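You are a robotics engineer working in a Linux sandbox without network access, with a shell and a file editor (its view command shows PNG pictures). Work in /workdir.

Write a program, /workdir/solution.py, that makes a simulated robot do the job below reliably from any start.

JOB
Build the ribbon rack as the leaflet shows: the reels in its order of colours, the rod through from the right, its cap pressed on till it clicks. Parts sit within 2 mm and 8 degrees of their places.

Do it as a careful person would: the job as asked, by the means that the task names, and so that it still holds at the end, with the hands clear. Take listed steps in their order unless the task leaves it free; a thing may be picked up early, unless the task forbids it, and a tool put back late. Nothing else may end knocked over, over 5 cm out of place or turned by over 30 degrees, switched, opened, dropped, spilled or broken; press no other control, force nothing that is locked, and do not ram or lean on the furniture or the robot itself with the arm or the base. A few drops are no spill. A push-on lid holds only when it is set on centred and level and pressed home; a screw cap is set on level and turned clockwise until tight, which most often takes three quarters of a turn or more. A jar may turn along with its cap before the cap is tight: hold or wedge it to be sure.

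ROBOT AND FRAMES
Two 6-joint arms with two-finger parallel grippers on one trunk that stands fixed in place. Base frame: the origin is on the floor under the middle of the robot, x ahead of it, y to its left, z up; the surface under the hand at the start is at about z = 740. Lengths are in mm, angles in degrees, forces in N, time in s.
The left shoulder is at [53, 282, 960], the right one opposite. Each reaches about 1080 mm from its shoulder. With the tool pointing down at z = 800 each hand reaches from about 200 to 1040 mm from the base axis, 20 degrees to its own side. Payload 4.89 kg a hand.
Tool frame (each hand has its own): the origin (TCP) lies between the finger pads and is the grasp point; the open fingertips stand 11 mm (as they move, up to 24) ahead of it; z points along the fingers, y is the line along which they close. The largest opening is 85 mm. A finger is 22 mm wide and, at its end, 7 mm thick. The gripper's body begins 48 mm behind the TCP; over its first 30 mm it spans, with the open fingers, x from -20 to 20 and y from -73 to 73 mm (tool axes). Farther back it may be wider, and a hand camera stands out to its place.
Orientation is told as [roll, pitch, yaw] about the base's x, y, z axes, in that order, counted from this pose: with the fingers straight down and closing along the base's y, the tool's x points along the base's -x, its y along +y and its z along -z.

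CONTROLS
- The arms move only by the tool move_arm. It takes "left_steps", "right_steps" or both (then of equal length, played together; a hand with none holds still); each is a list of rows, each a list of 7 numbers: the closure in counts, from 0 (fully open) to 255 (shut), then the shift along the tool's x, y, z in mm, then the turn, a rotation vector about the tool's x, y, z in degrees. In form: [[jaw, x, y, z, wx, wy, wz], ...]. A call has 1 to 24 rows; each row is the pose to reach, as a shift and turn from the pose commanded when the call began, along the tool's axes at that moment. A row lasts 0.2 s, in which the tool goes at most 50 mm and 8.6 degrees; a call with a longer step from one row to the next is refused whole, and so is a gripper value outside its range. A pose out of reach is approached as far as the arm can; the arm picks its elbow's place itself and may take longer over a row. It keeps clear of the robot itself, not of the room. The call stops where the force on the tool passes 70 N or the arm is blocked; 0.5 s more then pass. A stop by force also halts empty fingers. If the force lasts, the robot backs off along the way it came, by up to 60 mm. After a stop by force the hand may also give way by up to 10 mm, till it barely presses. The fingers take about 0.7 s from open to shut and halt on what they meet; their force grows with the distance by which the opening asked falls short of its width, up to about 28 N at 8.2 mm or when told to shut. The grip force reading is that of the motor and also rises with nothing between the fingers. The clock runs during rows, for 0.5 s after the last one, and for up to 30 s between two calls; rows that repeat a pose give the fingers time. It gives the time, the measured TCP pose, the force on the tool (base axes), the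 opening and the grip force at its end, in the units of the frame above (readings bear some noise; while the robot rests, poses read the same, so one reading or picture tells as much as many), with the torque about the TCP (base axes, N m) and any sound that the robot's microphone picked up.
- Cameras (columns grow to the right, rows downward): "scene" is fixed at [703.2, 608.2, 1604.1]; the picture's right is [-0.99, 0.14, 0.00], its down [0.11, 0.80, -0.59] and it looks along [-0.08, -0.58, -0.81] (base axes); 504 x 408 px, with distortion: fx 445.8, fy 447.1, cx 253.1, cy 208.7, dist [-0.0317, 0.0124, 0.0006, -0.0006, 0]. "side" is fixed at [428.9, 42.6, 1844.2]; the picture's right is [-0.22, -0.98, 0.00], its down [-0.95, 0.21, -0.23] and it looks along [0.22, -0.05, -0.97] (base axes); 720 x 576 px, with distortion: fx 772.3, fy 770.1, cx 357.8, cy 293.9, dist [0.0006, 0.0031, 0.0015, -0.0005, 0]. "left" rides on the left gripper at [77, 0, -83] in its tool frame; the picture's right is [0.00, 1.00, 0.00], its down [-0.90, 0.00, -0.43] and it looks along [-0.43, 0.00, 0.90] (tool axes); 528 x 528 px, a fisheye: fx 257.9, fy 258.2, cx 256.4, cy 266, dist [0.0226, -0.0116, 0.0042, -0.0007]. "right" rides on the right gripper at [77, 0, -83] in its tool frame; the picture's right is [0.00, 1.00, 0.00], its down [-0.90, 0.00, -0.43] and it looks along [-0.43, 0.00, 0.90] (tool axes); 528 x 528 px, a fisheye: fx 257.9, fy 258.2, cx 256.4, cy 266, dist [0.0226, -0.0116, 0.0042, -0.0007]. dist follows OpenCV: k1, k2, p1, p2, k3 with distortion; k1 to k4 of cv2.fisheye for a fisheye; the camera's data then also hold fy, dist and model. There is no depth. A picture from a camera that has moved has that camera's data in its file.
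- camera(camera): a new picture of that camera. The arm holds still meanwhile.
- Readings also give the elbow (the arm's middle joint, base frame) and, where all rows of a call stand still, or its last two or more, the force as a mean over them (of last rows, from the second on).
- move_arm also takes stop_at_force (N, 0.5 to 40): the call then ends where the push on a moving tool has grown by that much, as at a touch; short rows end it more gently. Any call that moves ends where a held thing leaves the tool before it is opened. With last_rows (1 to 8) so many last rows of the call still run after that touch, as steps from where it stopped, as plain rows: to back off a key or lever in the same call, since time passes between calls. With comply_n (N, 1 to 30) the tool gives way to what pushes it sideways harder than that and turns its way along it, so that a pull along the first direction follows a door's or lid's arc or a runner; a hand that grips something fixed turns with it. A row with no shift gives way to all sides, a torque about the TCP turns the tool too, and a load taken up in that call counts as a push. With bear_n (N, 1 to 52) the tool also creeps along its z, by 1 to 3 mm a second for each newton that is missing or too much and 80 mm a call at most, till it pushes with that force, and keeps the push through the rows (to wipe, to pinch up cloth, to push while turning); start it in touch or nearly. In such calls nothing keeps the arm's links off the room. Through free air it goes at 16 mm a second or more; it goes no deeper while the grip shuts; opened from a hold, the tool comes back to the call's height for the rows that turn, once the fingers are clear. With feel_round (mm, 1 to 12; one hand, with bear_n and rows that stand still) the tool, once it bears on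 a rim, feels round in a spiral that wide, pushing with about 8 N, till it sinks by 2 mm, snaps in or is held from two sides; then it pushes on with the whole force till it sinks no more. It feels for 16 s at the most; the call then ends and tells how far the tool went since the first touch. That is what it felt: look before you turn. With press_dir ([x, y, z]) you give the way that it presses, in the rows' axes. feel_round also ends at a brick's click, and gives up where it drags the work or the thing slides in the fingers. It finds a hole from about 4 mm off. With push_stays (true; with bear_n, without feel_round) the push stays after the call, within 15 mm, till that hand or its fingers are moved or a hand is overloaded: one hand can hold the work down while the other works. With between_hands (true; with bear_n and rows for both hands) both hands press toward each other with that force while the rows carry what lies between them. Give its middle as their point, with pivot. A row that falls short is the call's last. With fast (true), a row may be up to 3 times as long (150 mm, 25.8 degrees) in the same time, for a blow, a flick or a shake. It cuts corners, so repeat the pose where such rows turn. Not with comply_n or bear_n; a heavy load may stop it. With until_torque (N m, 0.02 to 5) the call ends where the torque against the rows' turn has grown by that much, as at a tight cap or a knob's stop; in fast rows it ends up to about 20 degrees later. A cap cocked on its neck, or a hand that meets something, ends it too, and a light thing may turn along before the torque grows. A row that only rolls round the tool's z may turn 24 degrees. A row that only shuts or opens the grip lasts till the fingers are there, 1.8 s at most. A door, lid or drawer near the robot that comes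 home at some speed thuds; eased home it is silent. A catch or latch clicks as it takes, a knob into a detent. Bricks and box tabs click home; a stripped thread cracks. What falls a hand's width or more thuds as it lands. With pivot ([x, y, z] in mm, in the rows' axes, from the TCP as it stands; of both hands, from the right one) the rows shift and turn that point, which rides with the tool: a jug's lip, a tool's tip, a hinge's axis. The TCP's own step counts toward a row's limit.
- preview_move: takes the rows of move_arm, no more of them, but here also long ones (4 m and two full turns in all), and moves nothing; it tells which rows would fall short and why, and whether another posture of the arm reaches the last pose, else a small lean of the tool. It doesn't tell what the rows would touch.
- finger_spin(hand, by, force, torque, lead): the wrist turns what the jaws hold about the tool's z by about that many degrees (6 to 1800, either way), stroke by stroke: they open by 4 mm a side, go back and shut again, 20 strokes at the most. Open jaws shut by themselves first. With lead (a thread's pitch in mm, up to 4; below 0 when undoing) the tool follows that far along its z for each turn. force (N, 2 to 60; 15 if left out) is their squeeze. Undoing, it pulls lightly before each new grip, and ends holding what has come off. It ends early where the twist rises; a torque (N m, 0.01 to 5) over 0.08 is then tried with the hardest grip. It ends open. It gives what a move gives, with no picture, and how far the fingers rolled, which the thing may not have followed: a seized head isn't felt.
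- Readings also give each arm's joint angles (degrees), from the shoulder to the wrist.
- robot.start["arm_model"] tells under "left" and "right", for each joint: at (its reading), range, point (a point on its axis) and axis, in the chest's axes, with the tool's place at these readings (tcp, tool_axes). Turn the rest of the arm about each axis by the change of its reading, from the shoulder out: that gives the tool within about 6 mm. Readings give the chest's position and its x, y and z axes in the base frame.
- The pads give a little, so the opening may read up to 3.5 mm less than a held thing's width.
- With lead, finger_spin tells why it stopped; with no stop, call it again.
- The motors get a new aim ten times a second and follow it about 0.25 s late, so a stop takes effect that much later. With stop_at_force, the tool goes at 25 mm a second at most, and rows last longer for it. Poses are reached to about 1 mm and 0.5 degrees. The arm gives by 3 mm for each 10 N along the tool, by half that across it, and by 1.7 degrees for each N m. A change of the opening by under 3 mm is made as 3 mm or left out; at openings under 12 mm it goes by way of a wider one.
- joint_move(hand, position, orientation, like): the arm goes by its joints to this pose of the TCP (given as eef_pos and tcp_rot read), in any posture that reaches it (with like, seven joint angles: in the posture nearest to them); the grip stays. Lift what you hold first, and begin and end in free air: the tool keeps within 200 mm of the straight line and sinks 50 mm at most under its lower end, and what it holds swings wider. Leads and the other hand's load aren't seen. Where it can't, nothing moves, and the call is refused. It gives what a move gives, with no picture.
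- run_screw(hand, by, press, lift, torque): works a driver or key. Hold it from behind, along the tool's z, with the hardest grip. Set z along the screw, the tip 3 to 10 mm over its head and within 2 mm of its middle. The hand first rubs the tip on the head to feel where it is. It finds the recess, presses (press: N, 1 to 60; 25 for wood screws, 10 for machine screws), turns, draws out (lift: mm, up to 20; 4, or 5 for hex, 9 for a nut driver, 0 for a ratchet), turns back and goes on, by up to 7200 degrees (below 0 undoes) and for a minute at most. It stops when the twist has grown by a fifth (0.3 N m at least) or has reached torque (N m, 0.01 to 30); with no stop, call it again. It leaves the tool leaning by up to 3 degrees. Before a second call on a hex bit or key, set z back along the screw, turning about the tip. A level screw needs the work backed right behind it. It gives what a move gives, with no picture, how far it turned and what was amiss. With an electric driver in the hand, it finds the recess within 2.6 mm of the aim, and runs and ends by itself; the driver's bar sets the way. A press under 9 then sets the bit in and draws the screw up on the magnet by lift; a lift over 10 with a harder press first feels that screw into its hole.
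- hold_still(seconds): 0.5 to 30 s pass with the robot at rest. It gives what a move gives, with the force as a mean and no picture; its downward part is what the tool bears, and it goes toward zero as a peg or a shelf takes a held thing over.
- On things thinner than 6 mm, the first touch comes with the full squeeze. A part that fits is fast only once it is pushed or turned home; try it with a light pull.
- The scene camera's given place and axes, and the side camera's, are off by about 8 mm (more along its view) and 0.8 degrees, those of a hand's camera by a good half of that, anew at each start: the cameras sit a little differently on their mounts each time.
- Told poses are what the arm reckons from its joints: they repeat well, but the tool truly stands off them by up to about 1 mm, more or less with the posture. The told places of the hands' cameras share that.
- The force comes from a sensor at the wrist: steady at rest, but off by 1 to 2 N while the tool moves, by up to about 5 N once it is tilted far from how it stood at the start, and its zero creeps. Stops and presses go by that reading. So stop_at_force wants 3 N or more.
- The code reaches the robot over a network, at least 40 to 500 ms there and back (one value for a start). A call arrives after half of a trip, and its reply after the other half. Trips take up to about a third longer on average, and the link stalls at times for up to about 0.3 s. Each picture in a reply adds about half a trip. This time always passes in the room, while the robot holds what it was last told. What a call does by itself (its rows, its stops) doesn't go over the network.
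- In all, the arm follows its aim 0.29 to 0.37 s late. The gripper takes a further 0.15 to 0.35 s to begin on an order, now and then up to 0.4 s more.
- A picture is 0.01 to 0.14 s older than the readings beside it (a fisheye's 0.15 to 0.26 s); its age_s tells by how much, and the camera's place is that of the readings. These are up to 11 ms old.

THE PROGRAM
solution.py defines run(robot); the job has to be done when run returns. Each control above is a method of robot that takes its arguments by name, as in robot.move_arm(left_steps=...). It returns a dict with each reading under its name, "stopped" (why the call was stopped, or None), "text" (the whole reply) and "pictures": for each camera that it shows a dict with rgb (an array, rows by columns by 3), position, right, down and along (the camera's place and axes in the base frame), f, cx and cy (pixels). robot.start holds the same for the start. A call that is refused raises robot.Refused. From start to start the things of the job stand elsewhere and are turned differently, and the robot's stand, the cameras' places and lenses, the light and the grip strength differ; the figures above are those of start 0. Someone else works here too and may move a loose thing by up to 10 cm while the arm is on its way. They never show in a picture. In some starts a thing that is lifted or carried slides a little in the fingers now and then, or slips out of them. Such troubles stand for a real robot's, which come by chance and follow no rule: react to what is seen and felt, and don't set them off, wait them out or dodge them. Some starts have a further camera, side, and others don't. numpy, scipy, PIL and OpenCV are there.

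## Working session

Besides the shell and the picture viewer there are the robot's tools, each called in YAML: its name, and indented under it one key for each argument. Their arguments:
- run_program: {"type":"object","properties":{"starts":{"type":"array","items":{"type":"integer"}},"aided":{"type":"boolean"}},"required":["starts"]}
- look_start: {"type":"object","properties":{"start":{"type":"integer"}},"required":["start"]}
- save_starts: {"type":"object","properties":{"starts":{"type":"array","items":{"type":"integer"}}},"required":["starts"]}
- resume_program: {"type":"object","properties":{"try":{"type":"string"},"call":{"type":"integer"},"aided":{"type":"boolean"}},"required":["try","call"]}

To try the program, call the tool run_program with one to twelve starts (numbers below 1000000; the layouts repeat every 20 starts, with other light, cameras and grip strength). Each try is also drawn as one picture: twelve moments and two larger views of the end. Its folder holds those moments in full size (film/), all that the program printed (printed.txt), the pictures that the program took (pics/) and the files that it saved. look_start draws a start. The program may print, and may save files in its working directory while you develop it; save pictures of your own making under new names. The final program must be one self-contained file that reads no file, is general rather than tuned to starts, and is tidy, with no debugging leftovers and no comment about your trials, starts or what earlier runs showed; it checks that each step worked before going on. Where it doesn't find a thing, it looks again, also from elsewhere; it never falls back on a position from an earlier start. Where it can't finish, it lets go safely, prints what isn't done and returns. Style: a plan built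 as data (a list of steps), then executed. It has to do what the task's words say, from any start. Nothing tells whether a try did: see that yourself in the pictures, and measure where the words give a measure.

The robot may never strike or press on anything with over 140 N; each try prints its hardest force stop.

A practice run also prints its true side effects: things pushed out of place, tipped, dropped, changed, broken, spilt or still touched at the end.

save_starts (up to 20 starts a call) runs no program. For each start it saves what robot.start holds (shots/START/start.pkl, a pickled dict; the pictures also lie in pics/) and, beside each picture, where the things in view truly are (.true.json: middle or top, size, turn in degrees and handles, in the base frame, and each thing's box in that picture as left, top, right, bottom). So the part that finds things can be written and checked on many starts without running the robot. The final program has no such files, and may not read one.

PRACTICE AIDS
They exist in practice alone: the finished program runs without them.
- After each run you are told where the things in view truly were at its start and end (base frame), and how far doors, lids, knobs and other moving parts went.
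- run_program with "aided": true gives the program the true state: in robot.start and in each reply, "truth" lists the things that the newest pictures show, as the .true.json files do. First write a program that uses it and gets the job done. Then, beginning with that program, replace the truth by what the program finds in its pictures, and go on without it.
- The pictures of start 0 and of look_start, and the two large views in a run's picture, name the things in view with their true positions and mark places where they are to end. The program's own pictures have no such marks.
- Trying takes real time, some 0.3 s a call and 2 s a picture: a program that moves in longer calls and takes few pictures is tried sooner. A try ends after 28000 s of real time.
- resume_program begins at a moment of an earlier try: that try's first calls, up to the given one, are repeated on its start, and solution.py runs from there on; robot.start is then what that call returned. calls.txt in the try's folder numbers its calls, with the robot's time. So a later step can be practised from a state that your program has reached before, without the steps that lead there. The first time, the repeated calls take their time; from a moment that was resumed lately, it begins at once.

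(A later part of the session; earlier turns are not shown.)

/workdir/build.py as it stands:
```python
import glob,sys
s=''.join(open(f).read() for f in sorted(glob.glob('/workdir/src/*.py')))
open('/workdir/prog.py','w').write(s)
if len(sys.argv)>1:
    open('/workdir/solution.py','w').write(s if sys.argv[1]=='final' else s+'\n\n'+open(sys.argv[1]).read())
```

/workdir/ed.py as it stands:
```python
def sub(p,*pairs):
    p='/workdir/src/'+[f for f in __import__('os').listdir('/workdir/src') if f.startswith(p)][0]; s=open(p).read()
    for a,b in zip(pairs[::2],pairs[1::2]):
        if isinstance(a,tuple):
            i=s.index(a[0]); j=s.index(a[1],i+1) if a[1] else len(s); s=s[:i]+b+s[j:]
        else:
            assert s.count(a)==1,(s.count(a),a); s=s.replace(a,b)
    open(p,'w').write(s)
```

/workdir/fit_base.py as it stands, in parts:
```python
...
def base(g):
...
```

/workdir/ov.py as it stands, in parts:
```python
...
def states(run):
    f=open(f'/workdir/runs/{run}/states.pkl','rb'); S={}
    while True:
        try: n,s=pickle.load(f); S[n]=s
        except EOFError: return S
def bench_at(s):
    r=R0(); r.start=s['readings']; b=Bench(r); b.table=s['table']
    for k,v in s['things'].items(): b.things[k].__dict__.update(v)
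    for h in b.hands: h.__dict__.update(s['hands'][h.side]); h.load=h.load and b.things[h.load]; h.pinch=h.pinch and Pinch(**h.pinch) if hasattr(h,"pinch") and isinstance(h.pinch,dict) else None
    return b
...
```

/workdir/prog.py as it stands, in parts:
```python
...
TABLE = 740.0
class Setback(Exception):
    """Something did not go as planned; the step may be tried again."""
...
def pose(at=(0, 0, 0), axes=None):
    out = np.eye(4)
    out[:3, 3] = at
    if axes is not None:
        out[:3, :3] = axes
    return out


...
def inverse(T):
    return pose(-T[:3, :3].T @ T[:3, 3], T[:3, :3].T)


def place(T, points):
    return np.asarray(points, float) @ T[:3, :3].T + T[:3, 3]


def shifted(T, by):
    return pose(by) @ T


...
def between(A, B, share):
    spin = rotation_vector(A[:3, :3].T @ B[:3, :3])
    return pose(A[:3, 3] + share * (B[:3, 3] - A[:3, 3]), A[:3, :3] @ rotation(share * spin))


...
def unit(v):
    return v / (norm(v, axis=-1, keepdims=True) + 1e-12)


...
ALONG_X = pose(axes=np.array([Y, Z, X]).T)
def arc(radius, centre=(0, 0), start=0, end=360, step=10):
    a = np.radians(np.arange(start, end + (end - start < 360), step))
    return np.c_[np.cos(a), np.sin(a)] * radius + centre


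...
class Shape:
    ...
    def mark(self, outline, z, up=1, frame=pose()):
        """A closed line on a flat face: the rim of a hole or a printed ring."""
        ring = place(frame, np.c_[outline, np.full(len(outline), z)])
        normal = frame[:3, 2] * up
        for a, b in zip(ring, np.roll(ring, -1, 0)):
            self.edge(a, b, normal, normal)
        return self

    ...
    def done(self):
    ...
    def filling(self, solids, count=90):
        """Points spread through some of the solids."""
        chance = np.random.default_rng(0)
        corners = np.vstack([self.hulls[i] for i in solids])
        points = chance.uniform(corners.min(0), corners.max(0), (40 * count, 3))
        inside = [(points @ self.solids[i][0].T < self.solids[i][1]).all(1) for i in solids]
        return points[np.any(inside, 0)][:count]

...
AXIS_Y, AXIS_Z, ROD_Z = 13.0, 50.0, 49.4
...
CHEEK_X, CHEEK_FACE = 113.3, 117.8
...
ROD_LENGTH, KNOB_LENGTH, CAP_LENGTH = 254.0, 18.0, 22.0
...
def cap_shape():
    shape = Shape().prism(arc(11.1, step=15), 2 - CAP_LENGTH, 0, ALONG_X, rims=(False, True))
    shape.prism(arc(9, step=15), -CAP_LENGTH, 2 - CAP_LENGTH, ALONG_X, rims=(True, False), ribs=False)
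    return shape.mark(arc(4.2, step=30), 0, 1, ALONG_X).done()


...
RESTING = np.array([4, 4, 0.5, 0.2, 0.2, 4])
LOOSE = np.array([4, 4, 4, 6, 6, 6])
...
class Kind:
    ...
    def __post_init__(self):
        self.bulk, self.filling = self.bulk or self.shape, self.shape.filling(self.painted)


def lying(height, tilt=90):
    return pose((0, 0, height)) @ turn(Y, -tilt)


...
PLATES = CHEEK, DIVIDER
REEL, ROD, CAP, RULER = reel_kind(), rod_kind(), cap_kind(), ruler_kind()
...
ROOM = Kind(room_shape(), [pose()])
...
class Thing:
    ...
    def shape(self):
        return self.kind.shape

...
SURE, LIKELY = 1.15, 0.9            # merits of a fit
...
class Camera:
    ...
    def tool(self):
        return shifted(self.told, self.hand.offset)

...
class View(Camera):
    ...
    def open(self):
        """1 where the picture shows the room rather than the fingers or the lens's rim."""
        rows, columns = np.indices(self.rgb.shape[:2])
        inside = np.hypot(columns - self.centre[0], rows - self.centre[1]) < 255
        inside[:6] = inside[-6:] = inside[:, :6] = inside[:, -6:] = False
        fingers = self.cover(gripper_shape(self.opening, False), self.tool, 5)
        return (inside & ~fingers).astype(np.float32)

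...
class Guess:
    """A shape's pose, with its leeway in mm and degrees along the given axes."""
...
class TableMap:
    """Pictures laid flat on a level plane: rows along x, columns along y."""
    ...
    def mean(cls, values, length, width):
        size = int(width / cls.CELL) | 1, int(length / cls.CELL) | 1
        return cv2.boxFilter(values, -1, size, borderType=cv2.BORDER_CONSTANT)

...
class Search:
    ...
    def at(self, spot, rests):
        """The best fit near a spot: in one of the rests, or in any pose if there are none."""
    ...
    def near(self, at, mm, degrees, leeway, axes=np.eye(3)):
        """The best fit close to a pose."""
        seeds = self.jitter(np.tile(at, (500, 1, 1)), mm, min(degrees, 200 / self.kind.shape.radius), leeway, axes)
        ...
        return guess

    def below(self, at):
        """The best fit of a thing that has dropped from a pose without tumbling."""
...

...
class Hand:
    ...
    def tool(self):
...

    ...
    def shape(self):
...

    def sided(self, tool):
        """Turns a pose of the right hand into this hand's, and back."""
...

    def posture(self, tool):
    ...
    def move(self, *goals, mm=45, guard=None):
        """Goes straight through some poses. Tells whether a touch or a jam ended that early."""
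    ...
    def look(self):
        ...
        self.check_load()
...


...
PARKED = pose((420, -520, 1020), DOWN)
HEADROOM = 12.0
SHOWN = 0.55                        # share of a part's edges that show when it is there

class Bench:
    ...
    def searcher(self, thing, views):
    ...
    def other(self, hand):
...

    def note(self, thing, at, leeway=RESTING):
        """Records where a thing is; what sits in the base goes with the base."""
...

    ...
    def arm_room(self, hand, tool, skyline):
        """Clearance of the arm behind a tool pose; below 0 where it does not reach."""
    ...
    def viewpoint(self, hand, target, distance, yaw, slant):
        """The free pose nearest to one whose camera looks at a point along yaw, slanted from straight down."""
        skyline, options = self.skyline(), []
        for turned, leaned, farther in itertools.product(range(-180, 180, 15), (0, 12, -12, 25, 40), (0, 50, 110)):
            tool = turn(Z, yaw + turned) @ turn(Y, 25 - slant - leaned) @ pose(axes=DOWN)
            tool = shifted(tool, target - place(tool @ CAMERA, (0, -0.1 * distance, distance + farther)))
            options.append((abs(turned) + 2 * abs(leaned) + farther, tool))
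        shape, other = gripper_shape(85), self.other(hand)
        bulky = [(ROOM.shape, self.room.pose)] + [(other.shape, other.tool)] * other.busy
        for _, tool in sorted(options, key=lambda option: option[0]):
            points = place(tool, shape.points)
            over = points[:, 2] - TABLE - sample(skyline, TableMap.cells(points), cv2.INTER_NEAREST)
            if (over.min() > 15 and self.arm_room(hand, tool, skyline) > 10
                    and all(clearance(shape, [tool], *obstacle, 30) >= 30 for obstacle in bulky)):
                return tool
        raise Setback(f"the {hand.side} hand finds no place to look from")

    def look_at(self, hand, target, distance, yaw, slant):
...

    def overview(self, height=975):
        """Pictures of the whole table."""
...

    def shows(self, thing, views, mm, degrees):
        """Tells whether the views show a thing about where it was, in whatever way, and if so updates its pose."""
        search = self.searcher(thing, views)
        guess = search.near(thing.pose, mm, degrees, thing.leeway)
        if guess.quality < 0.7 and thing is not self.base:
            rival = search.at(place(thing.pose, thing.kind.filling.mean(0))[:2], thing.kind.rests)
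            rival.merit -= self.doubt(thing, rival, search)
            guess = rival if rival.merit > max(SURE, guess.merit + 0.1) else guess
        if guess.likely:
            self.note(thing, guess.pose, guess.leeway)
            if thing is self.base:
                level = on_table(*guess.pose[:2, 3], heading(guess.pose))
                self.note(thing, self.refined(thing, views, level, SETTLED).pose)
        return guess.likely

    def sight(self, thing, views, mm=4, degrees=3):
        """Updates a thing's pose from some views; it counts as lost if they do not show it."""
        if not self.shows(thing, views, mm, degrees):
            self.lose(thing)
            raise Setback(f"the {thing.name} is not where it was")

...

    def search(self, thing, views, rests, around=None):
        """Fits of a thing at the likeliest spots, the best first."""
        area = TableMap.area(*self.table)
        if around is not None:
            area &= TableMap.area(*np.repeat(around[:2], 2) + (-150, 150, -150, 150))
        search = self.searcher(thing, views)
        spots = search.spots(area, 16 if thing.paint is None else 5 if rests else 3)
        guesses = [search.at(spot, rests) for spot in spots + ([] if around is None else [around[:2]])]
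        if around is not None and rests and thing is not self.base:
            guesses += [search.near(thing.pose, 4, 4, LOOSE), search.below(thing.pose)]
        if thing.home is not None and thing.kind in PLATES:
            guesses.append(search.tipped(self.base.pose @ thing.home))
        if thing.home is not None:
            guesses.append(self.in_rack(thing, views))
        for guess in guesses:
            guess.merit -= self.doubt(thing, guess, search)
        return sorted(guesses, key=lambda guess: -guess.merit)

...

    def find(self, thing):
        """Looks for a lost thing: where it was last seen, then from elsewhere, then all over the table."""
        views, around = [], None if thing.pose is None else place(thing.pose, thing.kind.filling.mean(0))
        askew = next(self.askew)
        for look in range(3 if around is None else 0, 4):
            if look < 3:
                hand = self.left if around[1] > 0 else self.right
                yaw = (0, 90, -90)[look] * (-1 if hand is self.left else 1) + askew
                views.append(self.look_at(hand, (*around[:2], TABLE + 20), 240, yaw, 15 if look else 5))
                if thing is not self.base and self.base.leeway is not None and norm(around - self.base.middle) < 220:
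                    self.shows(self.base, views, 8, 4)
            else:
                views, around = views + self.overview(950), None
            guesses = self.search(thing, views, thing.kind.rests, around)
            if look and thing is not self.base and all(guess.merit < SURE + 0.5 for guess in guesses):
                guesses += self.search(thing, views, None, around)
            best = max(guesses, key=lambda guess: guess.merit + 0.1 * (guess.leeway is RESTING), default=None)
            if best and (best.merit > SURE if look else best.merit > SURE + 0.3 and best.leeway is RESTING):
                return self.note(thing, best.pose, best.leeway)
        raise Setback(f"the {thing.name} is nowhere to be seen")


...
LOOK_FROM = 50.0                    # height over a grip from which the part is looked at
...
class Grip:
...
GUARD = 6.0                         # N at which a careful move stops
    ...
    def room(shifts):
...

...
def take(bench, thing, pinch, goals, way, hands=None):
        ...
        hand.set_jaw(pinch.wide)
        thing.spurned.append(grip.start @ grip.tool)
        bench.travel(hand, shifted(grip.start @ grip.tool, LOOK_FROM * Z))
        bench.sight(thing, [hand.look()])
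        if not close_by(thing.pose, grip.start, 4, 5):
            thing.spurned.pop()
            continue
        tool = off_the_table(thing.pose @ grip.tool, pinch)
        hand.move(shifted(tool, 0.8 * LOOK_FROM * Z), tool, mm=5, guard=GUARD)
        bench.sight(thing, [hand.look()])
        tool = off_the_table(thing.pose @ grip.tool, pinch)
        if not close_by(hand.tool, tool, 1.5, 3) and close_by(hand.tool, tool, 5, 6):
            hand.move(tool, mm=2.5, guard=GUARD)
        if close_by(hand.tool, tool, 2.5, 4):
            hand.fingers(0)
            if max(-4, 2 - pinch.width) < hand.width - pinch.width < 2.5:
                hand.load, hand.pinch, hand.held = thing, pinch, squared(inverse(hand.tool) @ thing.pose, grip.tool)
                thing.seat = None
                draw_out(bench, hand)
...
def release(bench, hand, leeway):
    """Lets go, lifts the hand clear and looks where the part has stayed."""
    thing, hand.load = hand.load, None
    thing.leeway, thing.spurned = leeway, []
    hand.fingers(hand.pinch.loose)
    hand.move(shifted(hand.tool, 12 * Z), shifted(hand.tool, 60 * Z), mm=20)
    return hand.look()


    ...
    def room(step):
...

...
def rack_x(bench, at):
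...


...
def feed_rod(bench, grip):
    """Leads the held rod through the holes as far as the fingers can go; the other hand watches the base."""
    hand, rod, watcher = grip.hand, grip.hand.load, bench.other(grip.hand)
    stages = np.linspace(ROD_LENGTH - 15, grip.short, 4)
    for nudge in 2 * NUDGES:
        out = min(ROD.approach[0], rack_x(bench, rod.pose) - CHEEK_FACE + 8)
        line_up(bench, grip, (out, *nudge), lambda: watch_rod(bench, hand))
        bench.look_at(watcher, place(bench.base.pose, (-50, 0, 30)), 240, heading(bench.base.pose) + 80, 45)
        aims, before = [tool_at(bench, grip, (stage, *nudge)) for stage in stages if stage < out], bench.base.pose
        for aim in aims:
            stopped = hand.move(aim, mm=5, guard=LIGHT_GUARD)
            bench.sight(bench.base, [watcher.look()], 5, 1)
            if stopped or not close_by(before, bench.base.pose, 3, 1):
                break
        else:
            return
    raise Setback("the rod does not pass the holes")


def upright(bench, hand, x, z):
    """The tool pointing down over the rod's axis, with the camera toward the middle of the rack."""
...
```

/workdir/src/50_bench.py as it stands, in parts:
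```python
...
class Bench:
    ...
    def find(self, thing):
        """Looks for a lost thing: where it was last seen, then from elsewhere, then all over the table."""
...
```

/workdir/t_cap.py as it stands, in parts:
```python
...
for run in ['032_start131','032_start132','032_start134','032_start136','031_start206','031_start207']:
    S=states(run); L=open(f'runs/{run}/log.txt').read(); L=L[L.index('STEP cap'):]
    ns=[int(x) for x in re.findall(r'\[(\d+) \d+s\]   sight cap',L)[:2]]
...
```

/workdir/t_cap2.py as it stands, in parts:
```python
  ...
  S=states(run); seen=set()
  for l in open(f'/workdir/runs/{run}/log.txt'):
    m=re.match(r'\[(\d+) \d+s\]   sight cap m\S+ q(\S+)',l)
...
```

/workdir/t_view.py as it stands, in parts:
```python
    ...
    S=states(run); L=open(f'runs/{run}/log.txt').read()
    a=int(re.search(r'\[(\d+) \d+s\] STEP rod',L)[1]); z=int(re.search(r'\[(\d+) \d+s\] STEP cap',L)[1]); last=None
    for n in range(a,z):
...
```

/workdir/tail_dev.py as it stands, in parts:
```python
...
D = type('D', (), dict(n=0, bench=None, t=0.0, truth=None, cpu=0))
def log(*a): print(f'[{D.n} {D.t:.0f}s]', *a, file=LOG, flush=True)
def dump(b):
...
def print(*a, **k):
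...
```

```bash
cd /workdir && export OMP_NUM_THREADS=1 OPENBLAS_NUM_THREADS=1 && cat > t_feed.py <<'E'
from ov import *
import re,os
for run in sorted(os.path.basename(r) for r in glob.glob('runs/0*') if re.match('0(13|15|16|18|19|25|31|32)',os.path.basename(r))):
    try: L=open(f'runs/{run}/log.txt').read(); a=L.index('STEP rod')
    except Exception: continue
    z=L.find('STEP cap',a); T=L[a:z]
    st=[int(n) for n in re.findall(r'\[(\d+) \d+s\]   ! stopped',T)]
    if not st: print(run[:3]+run[9:],end=' '); continue
    S=states(run); o=[]
    for n in st:
        b=bench_at(S[n]); 
        if b.right.load is None: continue
        rod=b.right.tool@b.right.held; tip=place(inverse(b.base.pose)@rod,-ROD_LENGTH*X); o.append(f'{n}:hand{rack_x(b,b.right.tool):.0f} tip{(tip-(0,AXIS_Y,ROD_Z)).round(1)}')
    if o: print('\n',run,*o,re.findall(r'PRINT (.*)',T))
    else: print(run[:3]+run[9:],end=' ')
E
python3 t_feed.py; echo; awk '/STEP rod/{f=1} /STEP cap/{f=0} f' runs/032_start138/log.txt | cut -c1-150 | grep -v fingers | sed -n 8,50p
```

```text
01381 01382 01383 01384 01385 01386 01387 01388 015100 01589 01592 01596 016103 01690 01691 01693 01694 01695 01697 01698 01699 018104 018106 018107 018108 018109 018110 019112 019113 019114 019115 019117 019119 025122 025124 025125 025126 025127 
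 025_start128 484:hand152 tip[-45.   -1.2   0.6] ['rod: the rod has left the right hand']
031129 031130 031206 031207 032131 
 032_start132 397:hand312 tip[118.5   0.6   0.6] ['rod: the rod has left the right hand']
032133 032134 
 032_start135 563:hand159 tip[-36.5   1.3  -0.4] ['rod: the rod has left the right hand', 'rod: the left hand did not get where it was sent']
032136 032137 
 032_start138 348:hand164 tip[-32.4  -0.5  -0.9] ['rod: the rod has left the right hand', 'rod: the left hand did not get where it was sent']
032139 
[321 756s] PRINT rod: the rod has left the right hand
[326 770s]   in_rack rod 1 q0.43 n20 [20.6  0.   0. ]
[326 770s]   search rod 1 views rests 1.55[ 725. -398.  750.] 1.51[ 725. -398.  751.] 1.51[ 725. -398.  751.]
[326 770s]   find rod True 
[326 770s] STEP rod cpu 124
[326 770s]   grip rod w8+18 right c1.4 t2/0 s88
[328 780s]   sight rod m1.47 q0.44 n48 moved[-0.6 -2.3  0. ] 0.4deg cpu0.1 
[330 783s]   sight rod m1.48 q0.56 n52 moved[ 0.2 -0.4  0.1] 0.1deg cpu0.1 
[338 797s]   held rod m1.31 q0.72 n155 moved[-0.1  0.6  0.1] 0.0deg cpu0.3  w 7.6
[338 797s]   sight base m1.31 q0.77 n1234 moved[-0.   0.1  0.5] 0.2deg cpu0.8 
[343 805s]   sight base m1.56 q0.80 n931 moved[ 0.3 -0.4 -0.3] 0.2deg cpu0.3 
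[345 809s]   sight base m1.53 q0.79 n923 moved[ 0.  -0.2  0.1] 0.1deg cpu0.3 
[347 813s]   sight base m1.52 q0.80 n926 moved[ 0.  -0.3  0. ] 0.1deg cpu0.3 
[348 816s]   ! stopped in row 9 (right hand): the force on the tool changed by as much as  [] ('right', array([ 693.6, -182. ,  805.1]), array([-0.3, 
[349 816s]   sight base m1.49 q0.80 n928 moved[ 0.1 -0.2 -0.1] 0.1deg cpu0.3 
[354 820s]   held rod m1.16 q0.70 n103 moved[-0.   0.1  0.3] 0.7deg cpu0.4  w 7.6
[354 820s]   sight base m1.43 q0.75 n1730 moved[-0.4 -0.   0.5] 0.3deg cpu0.8 
[360 836s] PRINT rod: the left hand did not get where it was sent
[366 850s]   held rod m1.01 q0.44 n24 moved[ -0.1  -8.2 -22.8] 8.1deg cpu0.1  w 7.6
[370 855s]   sight rod m1.45 q0.45 n45 moved[-0.7  9.1 -0. ] 0.5deg cpu0.1 
[370 855s] STEP rod cpu 133
[370 855s]   grip rod w8+18 right c2.8 t2/4 s88
[372 860s]   sight rod m1.48 q0.46 n50 moved[ 0.8 -1.7  0. ] 1.3deg cpu0.1 
[374 864s]   sight rod m1.33 q0.54 n46 moved[-1.1 -0.2  0.1] 0.5deg cpu0.1 
[381 879s]   held rod m1.27 q0.71 n152 moved[-0.1  0.7 -0.7] 0.1deg cpu0.4  w 7.6
[381 879s]   sight base m1.18 q0.64 n1029 moved[-0.4 -0.1  0.6] 0.2deg cpu1.0 
[387 888s]   held rod m1.29 q0.73 n156 moved[-0.1  0.5  0.3] 0.0deg cpu0.4  w 7.6
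[387 888s]   sight base m1.17 q0.63 n1015 moved[ 0.3 -0.1  0.2] 0.2deg cpu0.9 
[392 896s]   sight base m1.47 q0.72 n841 moved[ 0.6 -0.4 -0.7] 0.1deg cpu0.4 
[394 900s]   sight base m1.45 q0.72 n845 moved[ 0.2 -0.2 -0.2] 0.0deg cpu0.4 
[396 904s]   sight base m1.46 q0.74 n862 moved[ 0.3 -0.1 -0.3] 0.1deg cpu0.4 
[398 908s]   sight base m1.41 q0.73 n855 moved[ 0.2 -0.1 -0.2] 0.1deg cpu0.4 
[410 937s]   sight base m1.43 q0.75 n1503 moved[-0.7  0.1  0.8] 0.2deg cpu0.7 
[410 937s]   in_rack rod 2 q0.77 n37 [0.6 0.  0. ]
```

```bash
cd /workdir && export OMP_NUM_THREADS=1 OPENBLAS_NUM_THREADS=1 && cat > t_arms.py <<'E'
from ov import *
import re,os
def dist(b):
    a,c=(h.posture(h.tool).joints for h in b.hands); D=norm(a[:,None]-c[None],axis=2); return D.min().round(),np.unravel_index(D.argmin(),D.shape)
for run,ns in (('032_start135',(565,567,571)),('032_start138',(350,352,356))):
    S=states(run); print(run,[(n,*map(str,dist(bench_at(S[n])))) for n in ns])
for run in sorted(os.path.basename(r) for r in glob.glob('runs/03[12]*')):
    S=states(run); d=sorted((dist(bench_at(S[n]))[0],n) for n in S); print(run,[(int(a),n) for a,n in d[:40:8]])
E
python3 t_arms.py 2>&1 | sed 's/np.int64//g'
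```

```text
032_start135 [(565, '184.0', '((0), (1))'), (567, '237.0', '((0), (2))'), (571, '161.0', '((0), (2))')]
032_start138 [(350, '154.0', '((0), (2))'), (352, '169.0', '((0), (2))'), (356, '151.0', '((0), (2))')]
031_start129 [(217, 394), (223, 393), (251, 415), (299, 456), (311, 449)]
031_start130 [(210, 408), (249, 457), (294, 468), (299, 462), (341, 419)]
031_start206 [(211, 313), (239, 332), (285, 326), (298, 372), (327, 325)]
031_start207 [(212, 374), (250, 391), (294, 387), (301, 430), (335, 385)]
032_start131 [(187, 358), (192, 530), (211, 356), (212, 361), (215, 373)]
032_start132 [(193, 405), (216, 404), (220, 422), (223, 420), (232, 387)]
032_start133 [(194, 472), (227, 418), (269, 481), (296, 479), (303, 486)]
032_start134 [(210, 361), (235, 375), (279, 439), (303, 446), (336, 455)]
032_start135 [(161, 571), (200, 592), (230, 605), (233, 599), (240, 533)]
032_start136 [(210, 345), (240, 365), (249, 380), (291, 375), (312, 423)]
032_start137 [(201, 431), (206, 433), (217, 428), (249, 445), (295, 489)]
032_start138 [(151, 356), (173, 355), (202, 317), (220, 337), (233, 386)]
032_start139 [(204, 353), (225, 358), (233, 369), (297, 410), (305, 403)]
```

```bash
cd /workdir && export OMP_NUM_THREADS=1 OPENBLAS_NUM_THREADS=1 && cp -r src src_032 && grep -n "\.search(\|\.sight(\|\.shows(" prog.py | cut -c1-150 && python3 - <<'E'
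from ed import sub
sub('20','return shape.mark(arc(4.2, step=30), 0, 1, ALONG_X).done()','return shape.mark(arc(4.2, step=10), 0, 1, ALONG_X).done()',
'''        self.bulk, self.filling = self.bulk or self.shape, self.shape.filling(self.painted)
''','''        self.bulk, self.filling = self.bulk or self.shape, self.shape.filling(self.painted)

    def spot(self, at):
        """The place on the table over which the bulk of its paint lies at a pose."""
        return place(at, self.filling.mean(0))[:2]
''')
sub('50',
'''    def shows(self, thing, views, mm, degrees):
        """Tells whether the views show a thing about where it was, in whatever way, and if so updates its pose."""
''','''    def shows(self, thing, views, mm, degrees, any_way=True):
        """Tells whether the views show a thing about where it was, and if so updates its pose."""
''',
'''        if guess.quality < 0.7 and thing is not self.base:
            rival = search.at(place(thing.pose, thing.kind.filling.mean(0))[:2], thing.kind.rests)
''','''        if any_way and guess.quality < 0.7 and thing is not self.base:
            rival = search.at(thing.kind.spot(thing.pose), thing.kind.rests)
''',
'''    def sight(self, thing, views, mm=4, degrees=3):''','''    def sight(self, thing, views, mm=4, degrees=3, any_way=True):''',
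'''        if not self.shows(thing, views, mm, degrees):''','''        if not self.shows(thing, views, mm, degrees, any_way):''',
('    def search(self, thing','        if thing.home is not None and thing.kind in PLATES'),'''    def search(self, thing, views, rests, last=None):
        """Fits of a thing at the likeliest spots on the table, or round a pose that it last had; the best first."""
        area, spots = TableMap.area(*self.table), [] if last is None else [thing.kind.spot(last)]
        for around in spots:
            area &= TableMap.area(*np.repeat(around, 2) + (-150, 150, -150, 150))
        search = self.searcher(thing, views)
        spots += search.spots(area, 16 if thing.paint is None else 5 if rests else 3)
        guesses = [search.at(spot, rests) for spot in spots]
        if last is not None and rests and thing is not self.base:
            guesses += [search.near(last, 4, 4, LOOSE), search.below(last)]
''',
('    def find(self, thing):',None),'''    def likeliest(self, thing, views, last=None, tumbled=True):
        """The best fit of a thing as it would rest, or else as it may have tumbled."""
        guesses = self.search(thing, views, thing.kind.rests, last)
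        if tumbled and thing is not self.base and all(guess.merit < SURE + 0.5 for guess in guesses):
            guesses += self.search(thing, views, None, last)
        nothing = Guess(thing.shape, pose(), LOOSE)
        return max([nothing] + guesses, key=lambda guess: guess.merit + 0.1 * (guess.leeway is RESTING))

    def look_round(self, thing, last, views):
        """Looks for a thing near a pose, from up to three sides; gives the best fit and adds to the views."""
        target, askew = np.r_[thing.kind.spot(last), TABLE + 20], next(self.askew)
        hand, inward = (self.left, -1) if target[1] > 0 else (self.right, 1)
        for side in (0, 90, -90):
            views.append(self.look_at(hand, target, 240, side * inward + askew, 15 if side else 5))
            if thing is not self.base and self.base.leeway is not None and norm(target - self.base.middle) < 220:
                self.shows(self.base, views, 8, 4)
            best = self.likeliest(thing, views, last, tumbled=side != 0)
            if best.merit > SURE if side else best.merit > SURE + 0.3 and best.leeway is RESTING:
                break
        return best

    def find(self, thing):
        """Looks for a lost thing: where it was last seen, then all over the table, then closely where it may be."""
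        views = []
        best = None if thing.pose is None else self.look_round(thing, thing.pose, views)
        if not best or best.merit <= SURE:
            best = self.likeliest(thing, views + self.overview(950))
        if 0.4 < best.merit <= SURE:
            best = self.look_round(thing, best.pose, [])
        if best.merit <= SURE:
            raise Setback(f"the {thing.name} is nowhere to be seen")
        self.note(thing, best.pose, best.leeway)


''',
'''        bulky = [(ROOM.shape, self.room.pose)] + [(other.shape, other.tool)] * other.busy
''','''        bulky = [(ROOM.shape, self.room.pose)] + [(other.shape, other.tool)] * other.busy
        other_arm = other.posture(other.tool if other.busy else other.sided(PARKED)).joints[:, None]
''',
'''            if (over.min() > 15 and self.arm_room(hand, tool, skyline) > 10
''','''            if (over.min() > 15 and self.arm_room(hand, tool, skyline) > 10
                    and norm(hand.posture(tool).joints - other_arm, axis=2).min() > ARMS_APART
''',
'''HEADROOM = 12.0
''','''HEADROOM, ARMS_APART = 12.0, 180.0
''')
sub('70','''        hand.move(shifted(tool, 0.8 * LOOK_FROM * Z), tool, mm=5, guard=GUARD)
        bench.sight(thing, [hand.look()])
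''','''        hand.move(shifted(tool, 0.8 * LOOK_FROM * Z), tool, mm=5, guard=GUARD)
        bench.sight(thing, [hand.look()], any_way=False)
''',
'''    """Lets go, lifts the hand clear and looks where the part has stayed."""''','''    """Lets go, draws the hand up along its pads and looks where the part has stayed."""''',
'''    hand.move(shifted(hand.tool, 12 * Z), shifted(hand.tool, 60 * Z), mm=20)
    return hand.look()''','''    closing = hand.tool[:3, 1]
    clear = shifted(hand.tool, 24 * unit(Z - closing * closing[2]))
    hand.move(between(hand.tool, clear, 0.5), clear, shifted(clear, 36 * Z), mm=20)
    return hand.look()''')
sub('80','''        out = min(ROD.approach[0], rack_x(bench, rod.pose) - CHEEK_FACE + 8)
''','''        out = min(ROD.approach[0], rack_x(bench, rod.pose) - CHEEK_FACE)
''','''                break
        else:
            return
    raise Setback("the rod does not pass the holes")''','''                break
        if rack_x(bench, rod.pose) - CHEEK_FACE < ROD.short + 3:
            return
        hand.move(shifted(hand.tool, 25 * rod.pose[:3, 0]), mm=5)
    raise Setback("the rod does not pass the holes")''')
E
python3 build.py; awk 'length>120' prog.py; grep -n "def thread_rod" -A22 prog.py; grep -n "def between" -A6 prog.py
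```

```text
1002:        self.clicked |= bool(re.search("heard.*(click|snap)", reply["text"]))
1316:        if not self.shows(thing, views, mm, degrees):
1348:            self.sight(self.base, views, 2, 1)
1349:        elif not self.shows(self.base, views, 2, 1):
1351:            self.sight(self.base, [self.look_at(hand, self.base.middle, 290, heading(here) + 180, 25)], 2, 1)
1396:                    self.shows(self.base, views, 8, 4)
1399:            guesses = self.search(thing, views, thing.kind.rests, around)
1401:                guesses += self.search(thing, views, None, around)
1588:        bench.sight(thing, [hand.look()])
1594:        bench.sight(thing, [hand.look()])
1647:    bench.sight(thing, [release(bench, hand, RESTING)])
1791:    guesses = bench.search(thing, views, thing.kind.rests[:1])
1849:    for guess in bench.search(any_reel, views, REEL.rests[:1]):
1898:    bench.sight(bench.base, views, 2, 1)
1941:        bench.sight(bench.base, views, 2, 1)
2000:            bench.sight(bench.base, [watcher.look()], 5, 1)
2055:def thread_rod(bench, rod):
2056-    """Leads the rod in from the right and pushes it home."""
2057-    if not sits(bench, rod, (ROD.short + 10, 2, 3)):
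2058-        grip = fetch(bench, rod, [bench.right])
2059-        hand = grip.hand
2060-        if tip_inside(bench, rod):
2061-            hand.move(tool_at(bench, grip, (rack_x(bench, rod.pose) - CHEEK_FACE, 0, 0)), mm=3)
2062-        else:
2063-            bench.travel(hand, tool_at(bench, grip, ROD.approach))
2064-        try:
2065-            feed_rod(bench, grip)
2066-        except Setback:
2067-            if hand.load:
2068-                depth = CHEEK_FACE + ROD.approach[0] - rack_x(bench, rod.pose)
2069-                hand.move(shifted(hand.tool, max(0, depth) * rod.pose[:3, 0]), mm=5)
2070-            raise
2071-        release(bench, hand, LOOSE)
2072-    push_knob(bench)
2073-    step_back(bench, bench.right)
2074-    check_seat(bench, rod)
2075-
2076-
2077-def start_cap(bench, cap):
74:def between(A, B, share):
75-    spin = rotation_vector(A[:3, :3].T @ B[:3, :3])
76-    return pose(A[:3, 3] + share * (B[:3, 3] - A[:3, 3]), A[:3, :3] @ rotation(share * spin))
77-
78-
79-def gap(A, B):
80-    """Distance and angle between two poses."""
```

```bash
cd /workdir && export OMP_NUM_THREADS=1 OPENBLAS_NUM_THREADS=1 && python3 - <<'E'
import json
json.dump({"138":{"resume":{"try":"032_start138","call":495},"until":"ruler"},
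 "131":{"resume":{"try":"032_start131","call":406},"until":"cap"},
 "135":{"resume":{"try":"032_start135","call":300},"until":"blue reel"}},open('cfg.json','w'))
E
python3 build.py tail_dev.py
```

```text
(no output)
```

resume_program:
  try: "032_start138"
  call: 495

```text
start 138: the program ran to its end; ended at 1329 s after 44 calls; force stops 0; side effects: none; picture: runs/033_start138/film.png
truly, at the start (base frame, mm): rack base middle [655.0, -22.0, 758.0], turned -81.0 degrees; end cheek middle [744.0, 278.0, 784.0], turned -91.0 degrees; divider middle [654.0, 326.0, 778.0], turned -91.0 degrees; divider middle [654.0, 280.0, 778.0], turned -91.0 degrees; divider middle [652.0, 188.0, 778.0], turned -91.0 degrees; divider middle [744.0, 324.0, 778.0], turned -91.0 degrees; divider middle [743.0, 232.0, 778.0], turned -91.0 degrees; divider middle [742.0, 186.0, 778.0], turned -91.0 degrees; end cheek middle [653.0, 234.0, 784.0], turned -91.0 degrees; ribbon reel middle [609.0, -368.0, 751.0], turned 85.0 degrees; ribbon reel middle [776.0, -220.0, 751.0], turned 94.0 degrees; ribbon reel middle [486.0, -462.0, 751.0], turned -89.0 degrees; ribbon reel middle [592.0, -209.0, 751.0], turned -144.0 degrees; ribbon reel middle [713.0, -448.0, 751.0], turned -103.0 degrees; ribbon reel middle [850.0, -366.0, 751.0], turned 75.0 degrees; ribbon reel middle [434.0, -305.0, 751.0], turned 45.0 degrees
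truly, at the end (base frame, mm): rack base middle [655.0, -22.0, 758.0], turned -81.0 degrees; end cheek middle [685.0, -131.0, 787.0], turned -81.0 degrees; divider middle [680.0, -98.0, 781.0], turned -82.0 degrees; divider middle [670.0, -35.0, 781.0], turned -81.0 degrees; divider middle [661.0, 27.0, 781.0], turned -81.0 degrees; divider middle [675.0, -66.0, 781.0], turned -81.0 degrees; divider middle [666.0, -4.0, 781.0], turned -81.0 degrees; divider middle [656.0, 59.0, 781.0], turned -82.0 degrees; end cheek middle [651.0, 92.0, 787.0], turned -81.0 degrees; ribbon reel middle [653.0, 75.0, 790.0], turned -171.0 degrees; ribbon reel middle [658.0, 42.0, 790.0], turned 9.0 degrees; ribbon reel middle [663.0, 12.0, 789.0], turned 9.0 degrees; ribbon reel middle [668.0, -21.0, 789.0], turned -171.0 degrees; ribbon reel middle [673.0, -52.0, 790.0], turned -171.0 degrees; ribbon reel middle [677.0, -82.0, 789.0], turned -171.0 degrees; ribbon reel middle [682.0, -112.0, 790.0], turned -171.0 degrees
the rack is built
```

resume_program:
  try: "032_start131"
  call: 406

```text
start 131: the program ran to its end; ended at 1114 s after 42 calls; force stops 0; side effects: none; picture: runs/034_start131/film.png
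truly, at the start (base frame, mm): rack base middle [458.0, -52.0, 758.0], turned -18.0 degrees; end cheek middle [632.0, 296.0, 784.0], turned -88.0 degrees; divider middle [540.0, 338.0, 778.0], turned -88.0 degrees; divider middle [542.0, 292.0, 778.0], turned -88.0 degrees; divider middle [546.0, 200.0, 778.0], turned -88.0 degrees; divider middle [630.0, 342.0, 778.0], turned -88.0 degrees; divider middle [634.0, 250.0, 778.0], turned -88.0 degrees; divider middle [636.0, 204.0, 778.0], turned -88.0 degrees; end cheek middle [544.0, 246.0, 784.0], turned -88.0 degrees; ribbon reel middle [542.0, -246.0, 751.0], turned 111.0 degrees; ribbon reel middle [751.0, -304.0, 751.0], turned -21.0 degrees; ribbon reel middle [415.0, -355.0, 751.0], turned 78.0 degrees; ribbon reel middle [646.0, -293.0, 751.0], turned 163.0 degrees; ribbon reel middle [573.0, -536.0, 751.0], turned 46.0 degrees; ribbon reel middle [842.0, -362.0, 751.0], turned 125.0 degrees; ribbon reel middle [530.0, -404.0, 751.0], turned 74.0 degrees
truly, at the end (base frame, mm): rack base middle [640.0, -60.0, 758.0], turned -78.0 degrees; end cheek middle [676.0, -167.0, 787.0], turned -78.0 degrees; divider middle [663.0, -104.0, 781.0], turned -78.0 degrees; divider middle [656.0, -73.0, 781.0], turned -78.0 degrees; divider middle [637.0, 21.0, 781.0], turned -78.0 degrees; divider middle [669.0, -135.0, 781.0], turned -78.0 degrees; divider middle [650.0, -42.0, 781.0], turned -78.0 degrees; divider middle [643.0, -11.0, 781.0], turned -78.0 degrees; end cheek middle [630.0, 53.0, 787.0], turned -78.0 degrees; ribbon reel middle [633.0, 35.0, 790.0], turned -168.0 degrees; ribbon reel middle [640.0, 6.0, 789.0], turned -168.0 degrees; ribbon reel middle [646.0, -24.0, 789.0], turned -168.0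 degrees; ribbon reel middle [653.0, -56.0, 790.0], turned -168.0 degrees; ribbon reel middle [660.0, -88.0, 789.0], turned -168.0 degrees; ribbon reel middle [666.0, -119.0, 789.0], turned -168.0 degrees; ribbon reel middle [673.0, -149.0, 790.0], turned -168.0 degrees
the rack is built
```

resume_program:
  try: "032_start135"
  call: 300

```text
start 135: the program ran to its end; ended at 905 s after 51 calls; force stops 3, the hardest at 194 N; side effects: none; picture: runs/035_start135/film.png
truly, at the start (base frame, mm): rack base middle [619.0, -107.0, 758.0], turned -107.0 degrees; end cheek middle [795.0, 245.0, 784.0], turned -91.0 degrees; divider middle [706.0, 293.0, 778.0], turned -91.0 degrees; divider middle [705.0, 247.0, 778.0], turned -91.0 degrees; divider middle [704.0, 155.0, 778.0], turned -91.0 degrees; divider middle [796.0, 291.0, 778.0], turned -91.0 degrees; divider middle [795.0, 199.0, 778.0], turned -91.0 degrees; divider middle [794.0, 153.0, 778.0], turned -91.0 degrees; end cheek middle [705.0, 201.0, 784.0], turned -91.0 degrees; ribbon reel middle [662.0, -402.0, 751.0], turned 4.0 degrees; ribbon reel middle [818.0, -305.0, 751.0], turned 89.0 degrees; ribbon reel middle [564.0, -536.0, 751.0], turned 36.0 degrees; ribbon reel middle [833.0, -211.0, 751.0], turned -158.0 degrees; ribbon reel middle [830.0, -554.0, 751.0], turned 173.0 degrees; ribbon reel middle [781.0, -433.0, 751.0], turned -124.0 degrees; ribbon reel middle [529.0, -385.0, 751.0], turned -52.0 degrees
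truly, at the end (base frame, mm): rack base middle [619.0, -108.0, 758.0], turned -107.0 degrees; end cheek middle [598.0, -220.0, 787.0], turned -107.0 degrees; divider middle [609.0, -187.0, 781.0], turned -107.0 degrees; divider middle [627.0, -127.0, 781.0], turned -107.0 degrees; divider middle [645.0, -66.0, 781.0], turned -107.0 degrees; divider middle [617.0, -158.0, 781.0], turned -107.0 degrees; divider middle [636.0, -96.0, 781.0], turned -107.0 degrees; divider middle [655.0, -35.0, 781.0], turned -107.0 degrees; end cheek middle [664.0, -3.0, 787.0], turned -107.0 degrees; ribbon reel middle [659.0, -20.0, 790.0], turned -17.0 degrees; ribbon reel middle [650.0, -50.0, 790.0], turned -17.0 degrees; ribbon reel middle [641.0, -81.0, 789.0], turned -17.0 degrees; ribbon reel middle [632.0, -110.0, 789.0], turned 163.0 degrees; ribbon reel middle [622.0, -141.0, 789.0], turned 163.0 degrees; ribbon reel middle [781.0, -433.0, 751.0], turned -124.0 degrees; ribbon reel middle [529.0, -385.0, 751.0], turned -52.0 degrees
blue reel: the right hand did not get where it was sent
the rack is built
```

```bash
cd /workdir && export OMP_NUM_THREADS=1 OPENBLAS_NUM_THREADS=1 && cut -c1-230 runs/035_start135/log.txt | grep -v "in_rack\|sight base"; python3 - <<'E'
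from ov import *
S=states('035_start135')
for n in range(326,345):
    r=S[n]['readings']; print(n,np.array(r['right_eef_pos']),np.array(r['right_tcp_rot']),np.array(r['right_force']),(r.get('stopped') or '')[:160])
b=bench_at(S[330]); print(b.table,b.room.pose[:3,3])
E
grep -c . runs/033_start138/log.txt; grep "grip\|PRINT" runs/033_start138/log.txt runs/034_start131/log.txt
```

```text
[300 0s] STEP blue reel cpu 1
[302 782s]   search blue reel 1 views rests -24.64[ 623. -142.  790.] -24.98[ 610. -141.  863.] -26.82[ 612. -175.  767.]
[304 788s]   search blue reel 2 views rests -11.00[ 633. -110.  792.] -24.55[ 623. -141.  790.] -24.94[ 620. -135.  864.]
[304 788s]   search blue reel 2 views free -24.55[ 623. -141.  790.] -30.95[ 593. -154.  751.]
[307 801s]   search blue reel 3 views rests -24.53[ 623. -142.  790.] -25.01[ 620. -135.  861.] -25.09[ 616. -175.  787.]
[307 801s]   search blue reel 3 views free -24.53[ 623. -142.  790.] -25.17[ 610. -173.  787.]
[325 839s]   search blue reel 11 views rests 1.04[ 982. -681.  767.] -2.57[1014. -531.  767.] -2.73[1051.  143.  751.]
[325 839s]   search blue reel 11 views free -1.89[ 969. -688.  748.] -4.84[1060.  154.  754.] -20.90[1031. -521.  776.]
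[327 850s]   search blue reel 1 views rests 1.90[ 986. -690.  771.] 1.86[ 986. -690.  771.] 1.80[ 988. -689.  767.]
[327 850s]   find blue reel True 
[327 850s]   grip blue reel w54+18 right c1.8 t19/11 s0
[328 854s]   ! stopped in row 5 (right hand): the force on the tool passed its limit at 19 [] ('right', array([ 953.8, -702.2,  879.6]), array([-4.3,  1.9,  2.2]))
[329 856s]   ! stopped in row 4 (right hand): the force on the tool passed its limit at 10 [] ('right', array([ 960.6, -700.7,  870.5]), array([-1.9,  1.2,  0.5]))
[330 858s]   ! stopped in row 4 (right hand): the force on the tool passed its limit at 70 [] ('right', array([ 970.5, -695.3,  861.6]), array([-0.2, -0.5,  0.2]))
[330 858s] PRINT blue reel: the right hand did not get where it was sent
[332 860s] STEP blue reel cpu 19
[332 860s]   grip blue reel w54+18 right c1.9 t19/11 s0
[335 869s]   sight blue reel m1.84 q0.83 n86 moved[-0.2 -0.3  0.2] 0.2deg cpu0.1 
[337 873s]   sight blue reel m1.64 q0.92 n93 moved[0.3 0.3 1.2] 0.2deg cpu0.1 
[338 876s]   fingers right 0 -> 53.2
[340 881s]   held blue reel m1.35 q0.94 n85 moved[-0.1 -1.5  2.8] 3.2deg cpu0.1  w 52.8
[342 883s]   held blue reel m1.40 q0.96 n86 moved[0.  0.  0.1] 0.0deg cpu0.1  w 52.8
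[345 892s]   fingers right 60 -> 60.8
[351 905s] PRINT the rack is built
[351 905s] END cpu 22 rss 275
326 [ 936.5 -705.4  895. ] [ -0.3 -20.   30.1] [-4.5  0.3  0.6] 
327 [ 936.5 -705.4  895. ] [ -0.3 -20.   30.1] [-4.5  0.3  0.6] 
328 [ 953.8 -702.2  879.6] [ -8.5 -16.   29.3] [-4.3  1.9  2.2] stopped in row 5 (right hand): the force on the tool passed its limit at 194 N (the readings are from after the stop); the commanded pose is now the measured on
329 [ 960.6 -700.7  870.5] [-15.7 -14.4  26.3] [-1.9  1.2  0.5] stopped in row 4 (right hand): the force on the tool passed its limit at 102 N (the readings are from after the stop); the commanded pose is now the measured on
330 [ 970.5 -695.3  861.6] [-16.1 -13.2  28.1] [-0.2 -0.5  0.2] stopped in row 4 (right hand): the force on the tool passed its limit at 70 N (the readings are from after the stop); the commanded pose is now the measured one
331 [ 970.4 -696.2  861.3] [-15.8 -13.5  28. ] [ 0.2 -0.7 -0.5] 
332 [ 970.2 -695.7  880. ] [-15.8 -13.5  28. ] [ 0.8 -0.7  0.1] 
333 [ 980.8 -690.4  843.2] [ 18.   -7.1 -93.8] [ 0.1 -1.2 -0.2] 
334 [ 985.6 -687.9  825.4] [  15.2   11.  -149.4] [ 0.  -0.5  0.4] 
335 [ 985.6 -687.9  825.4] [  15.2   11.  -149.4] [ 0.  -0.5  0.4] 
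336 [ 986.3 -688.5  775.3] [  15.2   11.  -149.9] [ 0.1 -0.7  0. ] 
337 [ 986.3 -688.5  775.3] [  15.2   11.  -149.9] [ 0.1 -0.7  0. ] 
338 [ 986.3 -688.6  775.6] [  15.3   11.  -149.9] [ 0.2 -0.7  0.1] 
339 [ 622.6 -143.   867.9] [   0.2   11.1 -107. ] [-0.6  0.8 -1. ] 
340 [ 622.6 -143.   867.9] [   0.2   11.1 -107. ] [-0.6  0.8 -1. ] 
341 [ 622.6 -142.5  866.8] [   0.1   14.4 -107. ] [ 0.4  1.1 -0.4] 
342 [ 622.6 -142.5  866.8] [   0.1   14.4 -107. ] [ 0.4  1.1 -0.4] 
343 [ 622.6 -142.5  866.7] [   0.1   14.4 -107. ] [ 0.2  1.  -0.6] 
344 [ 622.4 -141.5  795.5] [   0.1   14.5 -107.1] [1.3 0.6 0.8] 
(np.float64(290.0), np.float64(1062.0), np.float64(-689.0), np.float64(481.0)) [ 892. -104.  740.]
30
runs/033_start138/log.txt:[495 0s]   grip ruler w18+18 None
runs/033_start138/log.txt:[495 0s]   grip ruler w18+18 None
runs/033_start138/log.txt:[495 0s]   grip ruler w10+18 right c2.5 t0/45 s0
runs/033_start138/log.txt:[508 1229s]   grip ruler w18+18 None
runs/033_start138/log.txt:[508 1229s]   grip ruler w18+18 None
runs/033_start138/log.txt:[508 1229s]   grip ruler w10+18 left c2.5 t0/45 s0
runs/033_start138/log.txt:[521 1287s]   grip ruler w18+18 right c2.4 t0/5 s5
runs/033_start138/log.txt:[539 1329s] PRINT the rack is built
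runs/034_start131/log.txt:[406 0s]   grip cap w22+18 left c6.0 t49/41 s0
runs/034_start131/log.txt:[448 1114s] PRINT the rack is built
```

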